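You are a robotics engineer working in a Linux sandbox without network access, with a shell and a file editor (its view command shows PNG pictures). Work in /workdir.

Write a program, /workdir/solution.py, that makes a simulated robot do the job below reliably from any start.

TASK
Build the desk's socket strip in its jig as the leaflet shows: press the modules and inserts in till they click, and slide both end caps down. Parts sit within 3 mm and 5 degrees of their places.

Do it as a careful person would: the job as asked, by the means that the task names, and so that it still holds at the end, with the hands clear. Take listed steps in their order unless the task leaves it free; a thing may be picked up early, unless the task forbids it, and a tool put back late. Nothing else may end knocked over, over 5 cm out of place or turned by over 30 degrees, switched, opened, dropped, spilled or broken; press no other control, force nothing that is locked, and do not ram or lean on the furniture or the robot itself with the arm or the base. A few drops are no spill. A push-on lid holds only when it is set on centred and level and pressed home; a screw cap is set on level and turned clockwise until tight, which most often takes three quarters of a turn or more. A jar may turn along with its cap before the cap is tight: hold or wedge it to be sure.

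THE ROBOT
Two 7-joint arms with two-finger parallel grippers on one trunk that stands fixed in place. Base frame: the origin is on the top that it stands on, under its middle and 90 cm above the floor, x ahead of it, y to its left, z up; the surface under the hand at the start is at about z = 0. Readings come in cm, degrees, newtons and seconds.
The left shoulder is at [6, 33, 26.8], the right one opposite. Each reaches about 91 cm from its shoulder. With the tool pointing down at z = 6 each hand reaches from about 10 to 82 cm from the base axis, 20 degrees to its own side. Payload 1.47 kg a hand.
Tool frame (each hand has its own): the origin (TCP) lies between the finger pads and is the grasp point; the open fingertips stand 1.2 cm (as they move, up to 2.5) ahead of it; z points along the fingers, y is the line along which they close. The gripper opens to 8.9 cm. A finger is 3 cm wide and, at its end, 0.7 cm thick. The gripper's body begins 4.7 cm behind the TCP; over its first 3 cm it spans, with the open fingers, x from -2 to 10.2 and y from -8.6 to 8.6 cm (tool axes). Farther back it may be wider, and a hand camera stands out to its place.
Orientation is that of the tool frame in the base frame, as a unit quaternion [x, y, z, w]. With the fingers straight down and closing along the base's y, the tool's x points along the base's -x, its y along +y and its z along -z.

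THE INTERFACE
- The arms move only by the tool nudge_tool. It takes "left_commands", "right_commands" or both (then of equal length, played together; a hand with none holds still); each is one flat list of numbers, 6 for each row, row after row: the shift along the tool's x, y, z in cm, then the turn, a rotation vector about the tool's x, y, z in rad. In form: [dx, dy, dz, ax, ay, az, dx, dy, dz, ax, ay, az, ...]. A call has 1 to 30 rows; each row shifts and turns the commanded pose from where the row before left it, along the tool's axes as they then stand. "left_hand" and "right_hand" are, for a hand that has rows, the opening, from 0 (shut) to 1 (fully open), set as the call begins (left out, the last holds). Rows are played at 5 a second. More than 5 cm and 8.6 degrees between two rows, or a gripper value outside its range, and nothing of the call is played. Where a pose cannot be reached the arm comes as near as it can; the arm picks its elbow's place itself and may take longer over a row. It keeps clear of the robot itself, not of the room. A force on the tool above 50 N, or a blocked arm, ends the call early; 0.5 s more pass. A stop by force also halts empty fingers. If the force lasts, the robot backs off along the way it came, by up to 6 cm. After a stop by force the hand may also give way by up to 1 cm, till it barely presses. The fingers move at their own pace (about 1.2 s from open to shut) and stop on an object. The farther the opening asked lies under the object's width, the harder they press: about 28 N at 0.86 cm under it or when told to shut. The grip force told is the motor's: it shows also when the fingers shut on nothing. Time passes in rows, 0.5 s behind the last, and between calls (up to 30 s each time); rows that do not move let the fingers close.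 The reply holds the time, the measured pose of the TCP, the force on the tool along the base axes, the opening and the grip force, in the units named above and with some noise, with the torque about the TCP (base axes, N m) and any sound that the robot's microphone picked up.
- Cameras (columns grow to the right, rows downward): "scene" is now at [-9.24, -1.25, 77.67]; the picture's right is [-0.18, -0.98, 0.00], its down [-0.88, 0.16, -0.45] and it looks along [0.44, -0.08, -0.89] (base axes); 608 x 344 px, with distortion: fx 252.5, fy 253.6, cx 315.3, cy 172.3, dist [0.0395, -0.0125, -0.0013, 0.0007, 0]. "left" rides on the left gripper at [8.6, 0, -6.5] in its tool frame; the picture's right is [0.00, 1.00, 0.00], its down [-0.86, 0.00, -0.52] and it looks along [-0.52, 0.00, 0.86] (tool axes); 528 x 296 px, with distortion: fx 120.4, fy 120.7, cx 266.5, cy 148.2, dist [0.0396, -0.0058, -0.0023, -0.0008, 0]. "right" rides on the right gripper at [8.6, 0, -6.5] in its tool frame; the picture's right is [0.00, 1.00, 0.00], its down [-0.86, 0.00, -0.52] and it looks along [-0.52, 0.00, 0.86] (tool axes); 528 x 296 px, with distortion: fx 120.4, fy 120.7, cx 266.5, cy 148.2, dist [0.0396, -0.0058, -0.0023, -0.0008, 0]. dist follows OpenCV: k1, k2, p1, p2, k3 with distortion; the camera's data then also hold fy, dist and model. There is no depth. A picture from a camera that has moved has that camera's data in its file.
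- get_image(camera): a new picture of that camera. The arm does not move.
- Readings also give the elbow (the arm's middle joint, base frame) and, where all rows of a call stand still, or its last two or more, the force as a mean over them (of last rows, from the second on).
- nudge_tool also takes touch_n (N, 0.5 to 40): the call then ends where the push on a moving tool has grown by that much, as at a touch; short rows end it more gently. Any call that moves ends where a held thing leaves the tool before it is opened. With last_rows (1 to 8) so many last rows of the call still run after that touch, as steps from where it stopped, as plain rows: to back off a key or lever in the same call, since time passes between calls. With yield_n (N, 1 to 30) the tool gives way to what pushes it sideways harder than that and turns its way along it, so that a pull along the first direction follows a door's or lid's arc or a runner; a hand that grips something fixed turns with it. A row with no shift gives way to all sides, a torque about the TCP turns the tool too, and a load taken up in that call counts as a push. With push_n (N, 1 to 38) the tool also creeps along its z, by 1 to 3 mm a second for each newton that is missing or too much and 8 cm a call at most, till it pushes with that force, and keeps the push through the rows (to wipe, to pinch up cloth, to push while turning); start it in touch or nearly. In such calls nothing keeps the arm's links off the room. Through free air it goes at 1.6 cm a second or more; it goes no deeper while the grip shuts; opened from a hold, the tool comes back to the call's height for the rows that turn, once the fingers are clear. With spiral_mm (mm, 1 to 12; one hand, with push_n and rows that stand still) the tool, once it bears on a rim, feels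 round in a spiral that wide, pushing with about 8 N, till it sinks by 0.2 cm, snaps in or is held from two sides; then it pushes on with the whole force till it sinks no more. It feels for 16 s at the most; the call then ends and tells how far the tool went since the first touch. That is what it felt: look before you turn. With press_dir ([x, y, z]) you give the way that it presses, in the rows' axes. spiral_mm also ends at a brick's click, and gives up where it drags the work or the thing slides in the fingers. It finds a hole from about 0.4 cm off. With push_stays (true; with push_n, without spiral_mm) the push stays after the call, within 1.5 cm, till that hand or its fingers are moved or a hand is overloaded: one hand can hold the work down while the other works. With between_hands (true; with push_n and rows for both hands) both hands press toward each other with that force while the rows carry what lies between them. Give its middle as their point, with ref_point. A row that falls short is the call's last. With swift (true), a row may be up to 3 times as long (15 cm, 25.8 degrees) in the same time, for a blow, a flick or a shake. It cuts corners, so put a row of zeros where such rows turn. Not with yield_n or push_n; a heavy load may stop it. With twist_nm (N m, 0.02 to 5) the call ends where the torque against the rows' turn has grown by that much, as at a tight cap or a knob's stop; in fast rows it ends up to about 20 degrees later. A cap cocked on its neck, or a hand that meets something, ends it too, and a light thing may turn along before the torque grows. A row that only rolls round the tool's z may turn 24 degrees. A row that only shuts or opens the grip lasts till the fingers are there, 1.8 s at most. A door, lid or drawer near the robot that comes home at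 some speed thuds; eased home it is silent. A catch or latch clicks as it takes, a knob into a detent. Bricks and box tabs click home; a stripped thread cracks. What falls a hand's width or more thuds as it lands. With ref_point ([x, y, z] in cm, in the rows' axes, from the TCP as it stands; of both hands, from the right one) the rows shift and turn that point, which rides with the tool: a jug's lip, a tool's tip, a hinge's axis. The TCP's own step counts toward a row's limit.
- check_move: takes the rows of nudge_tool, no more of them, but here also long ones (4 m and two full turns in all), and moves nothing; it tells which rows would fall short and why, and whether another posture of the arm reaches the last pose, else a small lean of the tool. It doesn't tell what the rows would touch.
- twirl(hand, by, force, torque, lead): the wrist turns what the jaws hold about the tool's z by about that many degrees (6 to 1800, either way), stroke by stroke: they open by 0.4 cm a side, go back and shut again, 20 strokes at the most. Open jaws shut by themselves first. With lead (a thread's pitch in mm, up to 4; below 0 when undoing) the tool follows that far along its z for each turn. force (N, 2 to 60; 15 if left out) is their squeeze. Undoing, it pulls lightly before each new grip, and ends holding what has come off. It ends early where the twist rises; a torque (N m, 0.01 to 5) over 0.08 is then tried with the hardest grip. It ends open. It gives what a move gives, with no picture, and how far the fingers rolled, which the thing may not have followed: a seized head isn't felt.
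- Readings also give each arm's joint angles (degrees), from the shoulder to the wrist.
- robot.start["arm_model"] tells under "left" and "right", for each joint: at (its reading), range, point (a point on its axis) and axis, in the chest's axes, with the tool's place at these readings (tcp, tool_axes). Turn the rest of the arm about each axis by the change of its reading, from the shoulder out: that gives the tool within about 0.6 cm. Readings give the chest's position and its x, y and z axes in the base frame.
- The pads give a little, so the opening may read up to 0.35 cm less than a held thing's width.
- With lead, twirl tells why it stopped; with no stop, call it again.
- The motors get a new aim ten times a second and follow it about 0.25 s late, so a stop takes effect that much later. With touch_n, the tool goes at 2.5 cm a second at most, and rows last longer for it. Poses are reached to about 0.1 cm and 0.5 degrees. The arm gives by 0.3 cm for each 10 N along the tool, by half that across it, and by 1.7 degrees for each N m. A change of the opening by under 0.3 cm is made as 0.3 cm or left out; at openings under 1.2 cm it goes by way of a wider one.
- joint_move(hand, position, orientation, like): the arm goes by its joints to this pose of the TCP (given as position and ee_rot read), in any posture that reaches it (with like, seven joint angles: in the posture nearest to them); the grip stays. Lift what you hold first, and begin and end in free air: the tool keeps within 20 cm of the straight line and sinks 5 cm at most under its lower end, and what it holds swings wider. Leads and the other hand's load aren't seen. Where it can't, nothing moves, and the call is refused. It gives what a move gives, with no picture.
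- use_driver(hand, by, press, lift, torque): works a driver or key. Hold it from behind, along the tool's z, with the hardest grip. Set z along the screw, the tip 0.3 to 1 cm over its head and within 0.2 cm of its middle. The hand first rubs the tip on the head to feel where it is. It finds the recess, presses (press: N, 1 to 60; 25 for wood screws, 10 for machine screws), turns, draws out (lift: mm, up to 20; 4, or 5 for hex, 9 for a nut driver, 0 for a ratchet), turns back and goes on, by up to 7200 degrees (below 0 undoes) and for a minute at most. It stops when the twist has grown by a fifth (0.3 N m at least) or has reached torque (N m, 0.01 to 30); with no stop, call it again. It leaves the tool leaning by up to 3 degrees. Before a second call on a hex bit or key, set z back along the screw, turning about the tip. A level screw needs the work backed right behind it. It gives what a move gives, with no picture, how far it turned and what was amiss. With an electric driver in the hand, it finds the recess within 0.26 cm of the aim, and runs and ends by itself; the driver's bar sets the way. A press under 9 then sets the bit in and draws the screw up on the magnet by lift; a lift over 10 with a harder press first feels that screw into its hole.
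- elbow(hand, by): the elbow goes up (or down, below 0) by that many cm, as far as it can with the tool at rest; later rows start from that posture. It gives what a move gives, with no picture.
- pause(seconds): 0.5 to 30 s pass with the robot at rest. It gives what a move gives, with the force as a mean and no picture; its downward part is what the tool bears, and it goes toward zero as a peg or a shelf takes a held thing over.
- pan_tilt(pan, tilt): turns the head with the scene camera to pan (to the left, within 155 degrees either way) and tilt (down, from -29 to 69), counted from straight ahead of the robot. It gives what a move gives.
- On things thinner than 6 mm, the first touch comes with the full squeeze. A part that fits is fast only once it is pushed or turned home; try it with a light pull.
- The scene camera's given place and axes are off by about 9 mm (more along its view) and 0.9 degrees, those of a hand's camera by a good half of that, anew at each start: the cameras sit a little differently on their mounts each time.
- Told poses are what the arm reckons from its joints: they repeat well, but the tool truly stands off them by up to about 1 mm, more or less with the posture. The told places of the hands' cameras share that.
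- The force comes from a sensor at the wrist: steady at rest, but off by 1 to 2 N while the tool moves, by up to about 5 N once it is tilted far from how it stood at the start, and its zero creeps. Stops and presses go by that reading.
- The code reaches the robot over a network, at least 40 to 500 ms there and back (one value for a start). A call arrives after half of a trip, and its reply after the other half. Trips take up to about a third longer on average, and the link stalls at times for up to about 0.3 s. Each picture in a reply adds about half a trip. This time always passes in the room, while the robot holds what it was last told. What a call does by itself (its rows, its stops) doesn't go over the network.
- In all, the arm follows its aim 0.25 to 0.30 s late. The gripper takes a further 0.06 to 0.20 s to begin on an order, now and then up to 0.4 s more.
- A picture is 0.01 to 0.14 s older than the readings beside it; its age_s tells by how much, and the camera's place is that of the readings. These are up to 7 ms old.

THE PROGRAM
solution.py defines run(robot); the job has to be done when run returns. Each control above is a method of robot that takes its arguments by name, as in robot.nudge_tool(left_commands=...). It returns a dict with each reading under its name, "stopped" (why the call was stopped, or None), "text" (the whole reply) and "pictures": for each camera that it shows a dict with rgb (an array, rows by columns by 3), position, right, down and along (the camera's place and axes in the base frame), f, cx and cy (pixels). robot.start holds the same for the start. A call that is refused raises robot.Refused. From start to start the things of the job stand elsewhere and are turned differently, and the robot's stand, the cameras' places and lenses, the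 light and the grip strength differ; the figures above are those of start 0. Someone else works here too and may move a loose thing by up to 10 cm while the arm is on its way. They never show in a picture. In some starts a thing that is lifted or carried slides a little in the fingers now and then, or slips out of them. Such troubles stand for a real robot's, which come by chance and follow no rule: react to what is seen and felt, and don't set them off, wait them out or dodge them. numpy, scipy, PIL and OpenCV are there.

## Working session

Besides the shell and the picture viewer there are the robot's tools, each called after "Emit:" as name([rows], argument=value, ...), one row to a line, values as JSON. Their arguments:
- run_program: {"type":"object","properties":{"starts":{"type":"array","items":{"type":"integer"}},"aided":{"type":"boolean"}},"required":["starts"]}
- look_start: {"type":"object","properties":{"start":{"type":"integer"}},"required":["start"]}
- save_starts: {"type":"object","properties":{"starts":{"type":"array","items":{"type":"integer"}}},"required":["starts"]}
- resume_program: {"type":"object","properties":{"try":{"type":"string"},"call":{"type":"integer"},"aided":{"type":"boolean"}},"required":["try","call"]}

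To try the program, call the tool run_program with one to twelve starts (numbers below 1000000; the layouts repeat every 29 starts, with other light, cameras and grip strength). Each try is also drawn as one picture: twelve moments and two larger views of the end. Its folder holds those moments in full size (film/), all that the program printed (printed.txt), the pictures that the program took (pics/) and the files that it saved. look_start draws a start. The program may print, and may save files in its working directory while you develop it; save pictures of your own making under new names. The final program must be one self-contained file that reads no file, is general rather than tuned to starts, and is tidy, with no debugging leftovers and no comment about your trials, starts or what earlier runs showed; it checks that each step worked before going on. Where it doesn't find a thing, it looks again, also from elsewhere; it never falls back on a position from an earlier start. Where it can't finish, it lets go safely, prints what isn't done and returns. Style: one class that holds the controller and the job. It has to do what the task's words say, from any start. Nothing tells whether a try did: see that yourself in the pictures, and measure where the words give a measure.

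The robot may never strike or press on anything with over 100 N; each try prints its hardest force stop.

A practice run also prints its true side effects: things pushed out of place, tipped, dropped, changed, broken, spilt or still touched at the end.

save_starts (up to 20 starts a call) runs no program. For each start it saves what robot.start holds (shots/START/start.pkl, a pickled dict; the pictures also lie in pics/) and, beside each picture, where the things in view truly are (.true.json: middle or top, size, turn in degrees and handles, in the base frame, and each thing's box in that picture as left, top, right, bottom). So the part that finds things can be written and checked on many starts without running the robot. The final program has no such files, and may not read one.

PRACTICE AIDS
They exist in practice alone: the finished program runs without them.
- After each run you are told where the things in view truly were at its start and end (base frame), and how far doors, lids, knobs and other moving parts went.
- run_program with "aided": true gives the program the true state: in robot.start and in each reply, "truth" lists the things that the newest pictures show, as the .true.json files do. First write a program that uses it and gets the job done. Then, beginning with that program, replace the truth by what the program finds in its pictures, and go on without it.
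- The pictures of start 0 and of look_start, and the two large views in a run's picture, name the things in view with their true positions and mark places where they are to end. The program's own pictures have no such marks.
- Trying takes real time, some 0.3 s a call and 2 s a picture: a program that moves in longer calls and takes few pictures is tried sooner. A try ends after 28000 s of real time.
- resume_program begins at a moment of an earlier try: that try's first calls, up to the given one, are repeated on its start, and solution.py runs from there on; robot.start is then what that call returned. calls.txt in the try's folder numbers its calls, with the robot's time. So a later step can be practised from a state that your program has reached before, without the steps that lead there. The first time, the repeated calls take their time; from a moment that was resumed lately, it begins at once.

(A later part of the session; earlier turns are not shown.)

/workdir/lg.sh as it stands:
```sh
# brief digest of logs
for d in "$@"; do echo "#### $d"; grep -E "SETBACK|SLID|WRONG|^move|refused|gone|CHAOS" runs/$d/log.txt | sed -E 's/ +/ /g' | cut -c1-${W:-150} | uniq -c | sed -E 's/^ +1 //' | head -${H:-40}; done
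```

```bash
cd /workdir && cat src/b_see.py
```

```text
class StripBuilder:
    """The controller and the job."""

    def __init__(self, robot):
        self.robot = robot
        self.reading = robot.start
        self.random = np.random.default_rng(0)
        self.arms = [self.make_arm(name, side) for name, side in (("left", 1), ("right", -1))]
        self.room = [Record(shape=DESK, pose=np.eye(4)), Record(shape=HEAD_POLE, pose=np.eye(4))]
        self.room += [arm.column for arm in self.arms]
        self.board = self.strip = self.leaflet = None
        self.loose = []          # the parts that are known to lie about
        self.vacated = []        # places from which a part has gone
        self.failed = []         # arms and tool poses that did not work out
        self.done = []           # the steps whose parts are home
        self.wary = False        # whether something went wrong since the parts were last seen
        self.clicks = 0

    def make_arm(self, name, side):
        start = self.robot.start
        model, picture = start["arm_model"][name], start["pictures"][name]
        chest = frame(start["chest position"], *start["chest axes"])
        arm = Record(name=name, side=side, zero=np.array(model["at"]), limits=np.array(model["range"]),
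                     points=carry(chest, np.array(model["point"])),
                     axes=unit(np.array(model["axis"]) @ chest[:3, :3].T),
                     tool=chest @ frame(model["tcp"], *model["tool_axes"]),
                     mount=np.eye(4), tint=np.zeros(3), held=None, parked=False)
        arm.column = Record(shape=COLUMN, pose=rigid(arm.points[0] * (1, 1, 0)))
        arm.camera = inv(self.tool(arm)) @ frame(*(picture[key] for key in ("position", "right", "down", "along")))
        return arm

    def tool(self, arm):
        return rigid(self.reading[arm.name + "_position"],
                     Rotation.from_quat(self.reading[arm.name + "_ee_rot"]).as_rotvec())

    def joints(self, arm):
        return np.array(self.reading[arm.name + "_joint angles"])

    def opening(self, arm):
        return self.reading[arm.name + "_grip_width"]

    def things(self, but=None):
        known = [*self.room, self.board, self.strip, self.leaflet, *self.loose]
        return [thing for thing in known if thing is not None and thing is not but]

    def obstacles(self, but=None):
        """The things, and a fence around the board that keeps the hands off the rest of the desk."""
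        return self.things(but) + ([Record(shape=FENCE, pose=self.board.pose)] if self.board else [])

    def to_do(self):
        return [step for step in STEPS if not any(step is done for done in self.done)]

    # ------------------------------------------------------------- seeing

    def snap(self, arm):
        picture = self.robot.get_image(camera=arm.name)["pictures"][arm.name]
        rgb = np.array(picture["rgb"], np.float32)
        view = Record(told=frame(*(picture[key] for key in ("position", "right", "down", "along"))),
                      focal=np.array([picture["f"], picture.get("fy", picture["f"])]),
                      centre=np.array([picture["cx"], picture["cy"]]) - .5,
                      dist=picture.get("dist", np.zeros(5)), opening=self.opening(arm), rgb=rgb,
                      colour=colours_of(rgb))
        self.correct(arm, view)
        return view

    @staticmethod
    def correct(arm, view):
        """Applies the camera's calibration to a view and masks the gripper out."""
        view.pose, view.tint = view.told @ arm.mount, arm.tint
        tool = view.told @ inv(arm.camera)
        palm = int(project(view, carry(tool, np.array([4, 0, -4.])))[1])
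        view.free = np.zeros(view.rgb.shape[:2], np.uint8)
        view.free[2:min(palm, len(view.free) * 3 // 4), 2:-2] = 1
        for finger in np.split(hand_points(view.opening), 2):
            pixels = project(view, carry(tool, finger))
            hull = cv2.convexHull(pixels[pixels[:, 0] > 0].astype(np.int32))
            cv2.fillConvexPoly(view.free, hull, 0)
            cv2.polylines(view.free, [hull], True, 0, 4)

    def find_board(self, views):
        """Finds the green board roughly, as the rectangle that covers the most green."""
        best, size = .2, (2 * BOARD.high[1::-1]).astype(int) + 1
        for yaw in range(-20, 21, 2):
            points = carry(turn(Z, yaw), lattice(range(0, 70), range(-70, 70), [BOARD_TOP])[:, :, 0])
            green = shown = 0
            for view in views:
                pixels = project(view, points)
                free, colour = sample(view.free, pixels), sample(view.colour, pixels)
                green = green + free * np.where(colour[..., 1] + abs(colour[..., 0]) / 2 < -.1, 1, -.5)
                shown = shown + free
            cover = cv2.GaussianBlur(cv2.blur(green / np.maximum(shown, 1), tuple(size)), (0, 0), 1)
            if cover.max() > best:
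                best = cover.max()
                self.board = Record(shape=BOARD, pose=rigid(points.reshape(-1, 3)[cover.argmax()]) @ turn(Z, yaw))
        return self.board is not None

    def measure_tint(self, arm, views):
        """Takes the camera's colour cast and exposure from the board and the desk around it."""
        patch = carry(self.board.pose, lattice(range(-20, 15), range(-38, 39), [0]).reshape(-1, 3))
        found = []
        for view in views:
            pixels = project(view, patch)
            shown = (sample(view.free, pixels) > 0) & (norm(patch - place(view.pose), axis=1) < 35)
            found.append((sample(view.colour, pixels)[shown], self.ground(patch[shown]) > 0))
        colours, on_board = map(np.concatenate, zip(*found))
        board, desk = np.median(colours[on_board], 0), np.median(colours[~on_board], 0)
        arm.tint = board + np.clip(desk - MEANS[PAINT["desk"]] - board, -.06, .06)

    def calibrate(self, arm, views):
        """Fits the camera's mount together with the board and the channel."""
        self.measure_tint(arm, views)
        for reach in (14, 10, 7, 4, 3, 2, 2, 1.5, 1.5):
            if self.strip is None and reach < 3:
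                self.strip = Record(shape=CHANNEL, pose=self.board.pose @ JIG_ON_BOARD)
                self.room.append(Record(shape=JIG, pose=self.strip.pose))
            targets = [self.board, self.strip] if reach < 3 else [self.board]
            found = []
            for view in views:
                self.correct(arm, view)
                for k, thing in enumerate(targets):
                    points, slope, miss, weight = edge_misses(thing, self.things(thing), view, reach)
                    rows = np.zeros((len(miss), 12))
                    rows[:, :6] = -sensitivity(carry(inv(view.pose), points), slope @ view.pose[:3, :3], 0)
                    rows[:, 6 + 3 * k:9 + 3 * k] = sensitivity(points, slope, middle(thing)) @ FLAT.T
                    found.append((rows, miss, weight))
            rows, miss, weight = map(np.concatenate, zip(*found))
            step = robust_step(rows, miss, weight, reach, np.ones(12))
            arm.mount = arm.mount @ rigid(step[:3], step[3:6])
            for thing, move in zip(targets, step[6:].reshape(2, 3)):
                thing.pose = stepped(thing.pose, move @ FLAT, middle(thing))
        for view in views:
            self.correct(arm, view)
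        return np.mean((abs(miss) < .7) & (weight > 0))

    def find_leaflet(self, views):
        """Finds the leaning plane behind the board on which the views agree about the print."""
        sheet = lattice([0], np.arange(-36, 36, .6), np.arange(1.5, 13, .6))[0]

        def plane(back, yaw, slant):
            return self.board.pose @ rigid((BOARD.high[0] + back, 0, -BOARD_TOP)) @ turn(Z, yaw) @ turn(Y, slant)

        def agreement(guess):
            points, prints = carry(plane(*guess), sheet), []
            for view in views:
                pixels = project(view, points)
                grey = sample(view.colour, pixels)[..., 2]
                detail = cv2.GaussianBlur(grey, (0, 0), .7) - cv2.blur(grey, (5, 5))
                prints.append(np.tanh(12 * detail) * cv2.erode(sample(view.free, pixels), np.ones((5, 5))))
            pairs = np.count_nonzero(prints, axis=0) ** 2 + 4
            columns = ((np.sum(prints, 0) ** 2 - np.square(prints).sum(0)) / pairs).mean(1)
            return np.convolve(columns, np.ones(67) / 67, "same")

        def cost(guess):
            return -agreement(guess).max()

        guess = np.array(min(product(np.arange(0, 12, .8), range(-12, 13, 3), [30]), key=cost))
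        simplex = guess + np.vstack([np.zeros(3), np.diag([.4, 1.5, 2])])
        guess = minimize(cost, guess, method="Nelder-Mead", options={"initial_simplex": simplex, "xatol": .05}).x
        self.leaflet = Record(shape=LEAFLET, pose=plane(*guess) @ rigid(sheet[agreement(guess).argmax(), 0] * Y))

    def ground(self, points):
        """Height of the board or the desk under the points."""
        local = abs(carry(inv(self.board.pose), points))
        return BOARD_TOP * ((local[..., 0] < BOARD.high[0]) & (local[..., 1] < BOARD.high[1]))

    def rested(self, shape, poses):
        """The poses raised or lowered till the shape rests on the ground."""
        points = carry(poses, shape.edges[:, :3])
        return rigid(np.outer((self.ground(points) - points[..., 2]).max(1), Z)) @ poses

    def refine(self, part, views):
        """Fits a part's pose to its edges; one that nearly stands upright does so exactly."""
        others = self.things(part)
        share = fit_edges(part, others, views, ANY_WAY)
        if lean(part.pose[:3, 2]) < 5:
            part.pose = stepped(part.pose, np.r_[0, 0, 0, np.cross(part.pose[:3, 2], Z)], middle(part))
            share = fit_edges(part, others, views, LEVEL, (2, 2))
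        return share

    def guess_resting(self, kinds, centre, seen):
        """The best explanations of the evidence by a part that rests on the ground, on any face."""
        guesses = []
        for kind in kinds:
            shape, symmetric = SHAPES[kind], kind != "end cap"
            for rest in RESTS[:4] if symmetric else RESTS:
                poses = self.rested(shape, rigid(centre) @ turn(Z, range(0, 360, 15)) @ rest @ rigid(-shape.middle))
                quarters = np.arange(2 if symmetric and abs(rest[2, 2]) > .5 else 4)
                guesses += [make_part(kind, poses[k]) for k in judge(shape, poses, seen)[0].argmax() - 6 * quarters]
        for progress in np.linspace(0, 1, 11):
            for guess in guesses:
                steps = self.random.normal(size=(16, 6)) * .6 * .2 ** progress * (1, 1, 1, .35, .35, .35)
                steps[:8, 2:5] = steps[0] = 0
                poses = self.rested(guess.shape, stepped(guess.pose, steps, middle(guess)))
                gains = judge(guess.shape, poses, seen)[0]
                guess.pose, guess.gain = poses[gains.argmax()], gains.max()
            guesses = sorted(guesses, key=lambda guess: -guess.gain)[:int(28 - 18 * progress ** .5)]
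            guesses = [guess for guess in guesses if guess.gain > (.45 + .3 * progress) * max(guesses[0].gain, 10)]
        return guesses

    def guess_fallen(self, kinds, centre, seen):
        """The best explanations of the evidence by a part at any slant and any height."""
        guesses = []
        for kind in kinds:
            shape = SHAPES[kind]
            turns = Rotation.from_quat(self.random.normal(size=(1500, 4))).as_rotvec()
            turns[:250, :2] = 0
            trials = (rigid(centre + .6 * self.random.normal(size=turns.shape), turns) @ rigid(-shape.middle))[None]
            for progress in np.linspace(0, 1, 17):
                batches = np.array_split(trials.reshape(-1, 4, 4), trials.size // 400)
                gains = np.concatenate([judge(shape, batch, seen)[0] for batch in batches]).reshape(len(trials), -1)
                best = np.argsort(-gains.max(0))[:int(200 * .06 ** progress)]
                poses = trials[gains.argmax(0)[best], best]
                steps = self.random.normal(size=(12, len(poses), 6)) * .5 * .15 ** progress * (1, 1, 1, .4, .4, .4)
                steps[0] = 0
                trials = stepped(poses, steps, carry(poses, shape.middle)[:, 0])
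            flips = poses[0] @ rigid(shape.middle, np.pi * np.eye(3)) @ rigid(-shape.middle)
            guesses += [make_part(kind, pose) for pose in (*poses, *flips)]
        return guesses

    def identify(self, centre, kinds, views, guesser):
        """The part of one of these kinds that best explains what is around a point, if one does well."""
        radius, others = max(SHAPES[kind].radius for kind in kinds) + 1.2, self.things()
        views = best_views(views, centre, 7)
        if len(views) < 2:
            return None
        guesses = guesser(kinds, centre, evidence(centre, radius, others, views, 2000 // len(views)))
        seen = evidence(centre, radius, others, views, 1500)
        for guess in guesses:
            guess.sharp = self.refine(guess, views)
            (guess.gain,), (guess.suits,), (guess.area,) = judge(guess.shape, guess.pose[None], seen)
        guesses = [guess for guess in guesses if overlap(guess, others) < .5]
        part = max(guesses, key=lambda guess: guess.gain * guess.sharp, default=None)
        self.note(centre, part and overlap(part, others), part and part.area / len(views) / part.shape.radius ** 2, part)
        if part is None or part.suits < .6 or part.area < .4 * len(views) * part.shape.radius ** 2:
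            return None
        return part if part.sharp > .47 and part.gain / part.area > np.interp(part.sharp, (.5, .75), (1, .45)) else None

    @staticmethod
    def occupancy(views, points):
        """How well each view sees the points, and which paints it sees there."""
        weights, paints = [], []
        for view in views:
            pixels, reach = project(view, points), norm(points - place(view.pose), axis=1)
            cost = paint_costs(sample(view.colour, pixels) - view.tint)[:, :PAINT["wood"]]
            odds = np.exp(-np.minimum(cost[:, ::2], cost[:, 1::2]))
            paints.append(odds / odds.sum(1, keepdims=True))
            weights.append(sample(view.free, pixels) * np.minimum(28 / reach, 1) ** 4)
        return np.array(weights, np.float32), np.array(paints, np.float32)

    def missing(self):
        return Counter(step.kind for step in self.to_do()) - Counter(part.kind for part in self.loose)

    def detect(self, views):
        """Adds the missing parts that stand where no view sees the ground."""
        grid = lattice(np.arange(-28, 26, .5), np.arange(-45, 45, .5), [0])
        points = carry(self.board.pose, grid.reshape(-1, 3))
        points[:, 2] = self.ground(points) + .7
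        weights, paints = self.occupancy(views, points)
        untried = (abs(carry(inv(self.strip.pose), points))[:, :2] > CHANNEL.high[:2]).any(1)
        added = self.things()
        for _ in range(6 + 2 * sum(self.missing().values())):
            if not self.missing():
                break
            untried &= distance(added, points) > .4
            for view, weight in zip(views, weights):
                shown = np.flatnonzero(weight)
                weight[shown] *= render(added, place(view.pose), points[shown] - place(view.pose))[0] > 1
            shares = np.einsum("vn,vnp->np", weights, paints) / (weights.sum(0)[:, None] + .3)
            filled = np.maximum(shares[:, 2:].sum(1) - 3 * shares[:, 0] - 1.5 * shares[:, 1], 0) * untried
            filled *= np.count_nonzero(weights > .1, axis=0) >= 2
            filled = cv2.GaussianBlur(filled.reshape(grid.shape[:2]), (0, 0), 2).ravel()
            if filled.max() < .12:
                break
            spot = points[filled.argmax()]
            away = norm(points - spot, axis=1)
            share = shares[away < .8].mean(0)
            kinds = [kind for kind, shape in SHAPES.items() if share[shape.blocks[0].paint // 2] > .15]
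            part = None
            if set(kinds) & set(self.missing()):
                centre = spot + .3 * (max(SHAPES[kind].radius for kind in kinds) + 1) * Z
                part = self.identify(centre, kinds, views, self.guess_resting)
            added = [part] if part else []
            self.loose += added
            untried &= away > (0 if part else 2.5)

    def detect_fallen(self, views, kind):
        """Adds a missing part that lies on another thing or leans on it."""
        points = carry(self.board.pose, lattice(range(-20, 20), range(-38, 38), np.arange(1.1, 8)).reshape(-1, 3))
        points = points[abs(distance([self.strip, *self.loose], points) - 1.7) < 1.4]
        paint, gain, count = SHAPES[kind].blocks[0].paint, 0, 0
        for view in views:
            seen, reach = probe(view, points, self.things()), norm(points - place(view.pose), axis=1)
            shown = seen.free & (seen.depth > reach) & (reach < 35)
            gain = gain + shown * np.minimum(seen.gain[:, paint:paint + 2].max(1), 2.5)
            count = count + shown
        merit = np.maximum(gain / (count + 2) - .5, 0) * (count > 2)
        best = np.argsort(-merit)[:600]
        points, merit = points[best], merit[best]
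        near = norm(points[:, None] - points, axis=2) < .8 * SHAPES[kind].radius
        for _ in range(5):
            cluster = near[(near @ merit).argmax()]
            if merit[cluster].sum() < .3:
                return
            centre = np.average(points[cluster], 0, merit[cluster])
            self.note("fallen?", merit[cluster].sum())
            if part := self.identify(centre, [kind], views, self.guess_fallen):
                self.loose.append(part)
                return
            merit[cluster] = 0

    def forget(self, part):
        self.loose = [other for other in self.loose if other is not part]

    def has_gone(self, part, views, others):
        """Whether the views have a part's place in sight and show something else there."""
        views = [view for view in best_views(views, middle(part), 3) if norm(place(view.pose) - middle(part)) < 35]
        if not views:
            return False
        seen = evidence(middle(part), part.shape.radius, others, views, 400)
        _, (suits,), (area,) = judge(part.shape, part.pose[None], seen)
        self.note("gone?", part.kind, suits, area) if suits < .7 and area > 1 else 0
        return area > .6 * part.shape.radius ** 2 and suits < .5

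    def review(self, views):
        """Forgets the parts that are no longer where they were."""
        for part in [part for part in self.loose if self.has_gone(part, views, self.things(part))]:
            self.forget(part)
            self.vacated.append(middle(part))

    def find_slot(self, view, in_hand):
        """Corrects the strip's place from a view taken right over it."""
        before = self.strip.pose
        sharp = fit_edges(self.strip, [in_hand, *self.things(self.strip)], [view], SHIFT, (2, 2), firmness=800)
        self.note("strip", sharp, place(self.strip.pose))
        if sharp < .5:
            self.strip.pose = before

    def memorise_load(self, arm):
        """Keeps the pattern on the part that was just gripped, to tell later whether it has slid."""
        view, load = self.snap(arm), arm.held
        pose, eye = self.tool(arm) @ load.pose, place(view.pose)
        ticks = np.arange(-load.shape.radius, load.shape.radius, .1)
        rays = carry(pose, load.shape.middle) + lattice(ticks[::2], ticks) @ view.pose[:3, :2].T - eye
        depth = cast(load.shape, pose[None], eye, rays.reshape(-1, 3))[0].reshape(rays.shape[:2])
        skin = carry(inv(pose), eye + depth[..., None] * rays)
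        inside = cv2.erode(sample(view.free, project(view, eye + rays)) * (depth < 999), np.ones((3, 7)))[:, 1:-1] > 0
        load.pairs = np.vstack([skin[:, :-2][inside], skin[:, 2:][inside]])
        load.pattern = pattern(view, carry(pose, load.pairs)).reshape(-1, 3)

    def follow_load(self, arm, view):
        """Finds out whether the held part has slid down or swung between the pads, and by how much."""
        self.check_grip(arm)
        tool, load = self.tool(arm), arm.held
        expected, closing = tool @ load.pose, tool[:3, 1]
        freedom = np.array([np.r_[unit(Z - closing * closing[2]), 0, 0, 0], np.r_[0, 0, 0, closing]])
        slides = lattice(np.arange(-30, 21) / 20, np.arange(-12, 13) / 16).reshape(-1, 2)
        poses = stepped(expected, slides @ freedom, carry(expected, load.point))
        depth = render([self.strip], place(view.pose), carry(expected, load.pairs) - .4 * Z - place(view.pose))[0]
        shown = (depth > 1).reshape(2, -1).all(0)
        match = pattern(view, carry(poses, load.pairs[np.tile(shown, 2)])) @ unit(load.pattern.reshape(-1, 3)[shown].ravel())
        match -= abs(slides) @ (.1, .3) + .15 * (slides[:, 1] != 0)
        still, best = match[(abs(slides) < (.12, .07)).all(1)].max(), match.argmax()
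        self.note("load", still, match[best], slides[best] * (1, 57.3))
        if match[best] < max(still + .15, .4):
            return False
        self.note("SLID", slides[best] * (1, 57.3))
        load.pose = inv(tool) @ poses[best]
        return True
```

```bash
cd /workdir && W=200 H=40 bash lg.sh 015_start158; bash lg.sh 015_start165 015_start194 015_start162 015_start166 015_start155
```

```text
#### 015_start158
gone? network insert 0.67 5.81
move end cap [14.54 25.66 3.17] yaw -71.0 lean 0 g/a 3.7 su 0.97 sh 0.84 right axis 1 cost 5.6/0.0 tip [-1.18 0. -1.05] z [-0.91 0. -0.42] to [31.59 17.16 5.32] up [0. 0. 1.]
SETBACK a part has been moved
move end cap [14.57 25.68 3.13] yaw -70.8 lean 0 g/a 3.8 su 0.97 sh 0.79 right axis 1 cost 5.6/0.0 tip [-1.18 0. -1.05] z [-0.91 0. -0.42] to [31.59 17.16 5.32] up [0. 0. 1.]
SETBACK a part has been moved
move end cap [14.58 25.63 3.17] yaw -71.0 lean 0 g/a 3.9 su 0.98 sh 0.82 right axis 1 cost 5.6/0.0 tip [-1.18 0. -1.05] z [-0.91 0. -0.42] to [31.59 17.16 5.32] up [0. 0. 1.]
refused [20.53 26.77 11.51] 8.50 121.55
SETBACK a part has been moved
move end cap [14.59 25.61 3.25] yaw -71.4 lean 0 g/a 3.8 su 0.97 sh 0.86 right axis 1 cost 5.4/0.0 tip [-0.53 0. -1.81] z [-0.71 0. -0.71] to [ 31.66 -16.84 5.32] up [0. 0. 1.]
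refused [14.93 24.6 10.85] 6.06 0.18
SETBACK the arm was held up
move end cap [14.59 25.61 3.25] yaw -71.4 lean 0 g/a 3.8 su 0.97 sh 0.86 right axis 1 cost 5.4/0.0 tip [-1.18 0. -1.05] z [-0.91 0. -0.42] to [31.59 17.16 5.32] up [0. 0. 1.]
SETBACK a part has been moved
refused [25.83 28.29 17.22] 21.72 16.05
refused [26.65 20.33 25.22] 17.95 16.05
move end cap [14.55 25.65 3.14] yaw -71.0 lean 0 g/a 3.7 su 0.97 sh 0.85 right axis 1 cost 5.6/0.0 tip [-1.18 0. -1.05] z [-0.91 0. -0.42] to [31.59 17.16 5.32] up [0. 0. 1.]
SETBACK a part has been moved
move end cap [14.55 25.65 3.17] yaw -71.6 lean 0 g/a 3.8 su 0.97 sh 0.85 right axis 1 cost 5.6/0.0 tip [-1.18 0. -1.05] z [-0.91 0. -0.42] to [31.59 17.16 5.32] up [0. 0. 1.]
SETBACK a part has been moved
move end cap [14.55 25.66 3.16] yaw -71.6 lean 0 g/a 3.8 su 0.96 sh 0.80 right axis 1 cost 5.6/0.0 tip [-1.18 0. -1.05] z [-0.91 0. -0.42] to [31.59 17.16 5.32] up [0. 0. 1.]
SETBACK a part has been moved
move end cap [14.58 25.66 3.21] yaw -70.9 lean 0 g/a 3.7 su 0.96 sh 0.85 right axis 1 cost 5.8/0.0 tip [-1.18 0. -1.05] z [-0.91 0. -0.42] to [31.59 17.16 5.32] up [0. 0. 1.]
SETBACK a part has been moved
move end cap [14.57 25.65 3.16] yaw -71.2 lean 0 g/a 3.8 su 0.97 sh 0.75 right axis 1 cost 5.6/0.0 tip [-1.18 0. -1.05] z [-0.91 0. -0.42] to [31.59 17.16 5.32] up [0. 0. 1.]
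SETBACK a part has been moved
refused [14.62 15.57 13.22] 11.74 72.14
refused [14.62 15.57 13.22] 5.63 0.24
move end cap [14.59 25.64 3.22] yaw -71.1 lean 0 g/a 3.7 su 0.96 sh 0.84 right axis 1 cost 5.8/0.0 tip [-1.18 0. -1.05] z [-0.91 0. -0.42] to [31.59 17.16 5.32] up [0. 0. 1.]
SETBACK a part has been moved
refused [14.72 15.54 13.22] 11.73 72.09
refused [14.72 15.54 13.22] 5.66 0.27
move end cap [14.58 25.65 3.22] yaw -71.2 lean 0 g/a 3.6 su 0.94 sh 0.87 right axis 1 cost 5.8/0.0 tip [-1.18 0. -1.05] z [-0.91 0. -0.42] to [31.59 17.16 5.32] up [0. 0. 1.]
SETBACK a part has been moved
move end cap [14.55 25.66 3.14] yaw -71.2 lean 0 g/a 3.6 su 0.97 sh 0.83 right axis 1 cost 5.6/0.0 tip [-1.18 0. -1.05] z [-0.91 0. -0.42] to [31.59 17.16 5.32] up [0. 0. 1.]
SETBACK a part has been moved
move end cap [14.58 25.66 3.26] yaw -71.5 lean 0 g/a 3.8 su 0.97 sh 0.78 right axis 1 cost 5.8/0.0 tip [-1.18 0. -1.05] z [-0.91 0. -0.42] to [31.59 17.16 5.32] up [0. 0. 1.]
SETBACK a part has been moved
refused [18.06 12.01 17.22] 13.55 87.76
move end cap [14.54 25.6 3.27] yaw -71.4 lean 0 g/a 3.8 su 0.97 sh 0.85 right axis 1 cost 5.8/0.0 tip [-1.18 0. -1.05] z [-0.91 0. -0.42] to [31.59 17.16 5.32] up [0. 0. 1.]
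SETBACK a part has been moved
#### 015_start165
refused [20.01 57.25 36. ] 63.52 29.68
SLID [0.4 0. ]
truth white mains module [21.42 1.12 8.24] yaw 90.2 lean 0 [-0.02 -0.02 -0.34] -90.00 0 WRONG
truth white mains module [21.45 1.18 4.96] yaw 90.6 lean 1 [ 0.05 0.02 -0.36] -89.00 1 WRONG
move end cap [ 9.51 -14.53 1.35] yaw -6.4 lean 86 g/a 3.9 su 0.97 sh 0.91 right axis 1 cost 5.8/0.0 tip [-0.04 -0. -1.31] z [-0.71 -0. -0.71] to [ 31.
SETBACK the arm found no way
move end cap [ 9.51 -14.53 1.35] yaw -6.4 lean 86 g/a 3.9 su 0.97 sh 0.91 left axis 1 cost 2.2/0.0 tip [-0.9 -0. -0.5] z [-1. -0. 0.] to [ 29.17 -17.0
refused [ 7.86 -14.35 10.56] 6.06 0.25
SETBACK the arm was held up
move end cap [ 9.51 -14.53 1.35] yaw -6.4 lean 86 g/a 3.9 su 0.97 sh 0.91 left axis 1 cost 2.0/0.0 tip [-0.9 0. -0.5] z [-1. 0. 0.] to [ 33.69 -17.02 
refused [ 7.86 -14.35 10.56] 9.81 0.18
SETBACK the arm was held up
move end cap [ 9.51 -14.53 1.35] yaw -6.4 lean 86 g/a 3.9 su 0.97 sh 0.91 left axis 1 cost 3.0/0.0 tip [-0.31 0. 0.25] z [-0.91 0. 0.42] to [ 29.31 -1
move end cap [ 31.46 -16.96 2.14] yaw 19.5 lean 85 g/a 4.4 su 0.98 sh 0.92 left axis 1 cost 3.5/0.0 tip [-0.54 0. -0.75] z [-0.91 0. -0.42] to [ 31.43
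SETBACK the end cap is not properly between the fingers
move end cap [26.93 -6.43 2.99] yaw 6.6 lean 109 g/a 3.4 su 0.95 sh 0.78 left axis 1 cost 0.8/0.0 tip [ 0.9 -0. -1.05] z [ 1. -0. 0.] to [ 33.56 -16.2
move end cap [ 31.48 -16.93 2.31] yaw 19.8 lean 90 g/a 4.2 su 0.98 sh 0.91 left axis 1 cost 3.3/0.0 tip [ 0.58 -0. -1.38] z [ 0.91 -0. -0.42] to [ 31.
refused [ 32.22 -12.06 16.28] 6.85 165.84
refused [ 32.59 -16.05 12.28] 4.60 165.84
refused [ 32.22 -12.06 16.28] 4.60 165.93
SLID [-1.05 0. ]
#### 015_start194
SLID [-0.6 0. ]
refused [21.57 14.04 13.1 ] 10.90 67.90
move end cap [ 9.65 -14.74 1.27] yaw -6.1 lean 86 g/a 4.1 su 0.97 sh 0.93 right axis 1 cost 6.2/0.0 tip [ 0.14 -0. -1.91] z [-0.71 -0. -0.71] to [ 31.
SETBACK the arm found no way
move end cap [ 9.65 -14.74 1.27] yaw -6.1 lean 86 g/a 4.1 su 0.97 sh 0.93 left axis 1 cost 3.1/0.0 tip [-0.9 0. -0.5] z [-1. 0. 0.] to [ 29.3 -17.09 2
refused [ 7.99 -14.65 10.58] 9.86 0.17
SETBACK the arm was held up
move end cap [ 9.65 -14.74 1.27] yaw -6.1 lean 86 g/a 4.1 su 0.97 sh 0.93 left axis 1 cost 2.9/0.0 tip [-0.9 -0. -0.5] z [-1. -0. 0.] to [ 33.68 -17.8
refused [ 7.99 -14.65 10.58] 6.08 0.12
SETBACK the arm was held up
move end cap [ 9.65 -14.74 1.27] yaw -6.1 lean 86 g/a 4.1 su 0.97 sh 0.93 left axis 1 cost 3.5/0.0 tip [-0.31 0. 0.25] z [-0.91 0. 0.42] to [ 33.68 -1
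refused [ 32.62 -12.57 15.29] 24.93 153.82
refused [ 33.04 -16.55 11.29] 23.33 153.93
move end cap [ 31.37 -17.17 2.11] yaw -160.1 lean 85 g/a 4.5 su 0.98 sh 0.92 right axis 1 cost 3.2/0.0 tip [-0.54 0. -0.75] z [-0.91 0. -0.42] to [32.
#### 015_start162
gone? network insert 0.66 4.36
move end cap [15.28 21.55 1.31] yaw 2.0 lean 86 g/a 4.1 su 0.98 sh 0.84 right axis 1 cost 4.3/0.0 tip [-0.31 0. 0.25] z [-0.91 0. 0.42] to [ 37.13 -12
move end cap [ 37.54 -15.06 2.1 ] yaw -79.9 lean 86 g/a 4.4 su 0.97 sh 0.91 right axis 1 cost 2.9/0.0 tip [-0.54 0. -0.75] z [-0.91 0. -0.42] to [37.5
#### 015_start166
move charging module [49.51 12.2 1.41] yaw 1.7 lean 78 g/a 3.9 su 0.98 sh 0.90 right axis 1 cost 3.2/0.0 tip [ 0.6 0. -1.6] z [1. 0. 0.] to [33.12 18.
move charging module [33.36 16.09 1.89] yaw 99.5 lean 89 g/a 4.0 su 0.97 sh 0.92 right axis 1 cost 4.2/0.0 tip [ 0.08 -0. -1.75] z [ 0.91 -0. -0.42] t
SETBACK the charging module is not properly between the fingers
move charging module [32.92 19.69 1.91] yaw 96.1 lean 89 g/a 3.9 su 0.95 sh 0.91 left axis 1 cost 5.0/0.0 tip [ 0.08 -0. -1.75] z [ 0.91 -0. -0.42] to
refused [38.01 13.32 11.51] 9.26 140.83
refused [34.06 12.67 15.51] 9.37 140.83
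refused [38.01 13.32 11.51] 8.33 140.85
#### 015_start155
gone? network insert 0.70 5.31
move network module [ 18.02 -24.19 2.66] yaw 80.5 lean 15 g/a 4.2 su 0.97 sh 0.82 left axis 0 cost 3.6/0.0 tip [ 0. 0.92 -1.42] z [ 0. 0.71 -0.71] to 
refused [ 22.15 -24.44 12.09] 8.11 30.77
refused [ 22.15 -24.44 12.09] 5.63 0.10
refused [ 18.11 -24.53 11.09] 4.36 0.22
SETBACK the arm was held up
move network module [ 18.02 -24.19 2.66] yaw 80.5 lean 15 g/a 4.2 su 0.97 sh 0.82 left axis 0 cost 4.0/0.0 tip [-0. 0.92 -1.42] z [-0. 0.71 -0.71] to 
move end cap [15.03 12.73 1.48] yaw 170.0 lean 91 g/a 3.6 su 0.96 sh 0.85 right axis 1 cost 0.4/0.0 tip [ 0.9 0. -0.5] z [1. 0. 0.] to [ 32.72 -15.01 
refused [ 9.3 13.72 11.48] 8.21 20.60
refused [ 9.3 13.72 11.48] 5.72 0.30
move end cap [ 31.69 -16.96 2.28] yaw 60.1 lean 90 g/a 3.9 su 0.95 sh 0.88 right axis 1 cost 3.0/0.0 tip [ 0.31 -0. -1.25] z [ 0.91 -0. -0.42] to [38.
```

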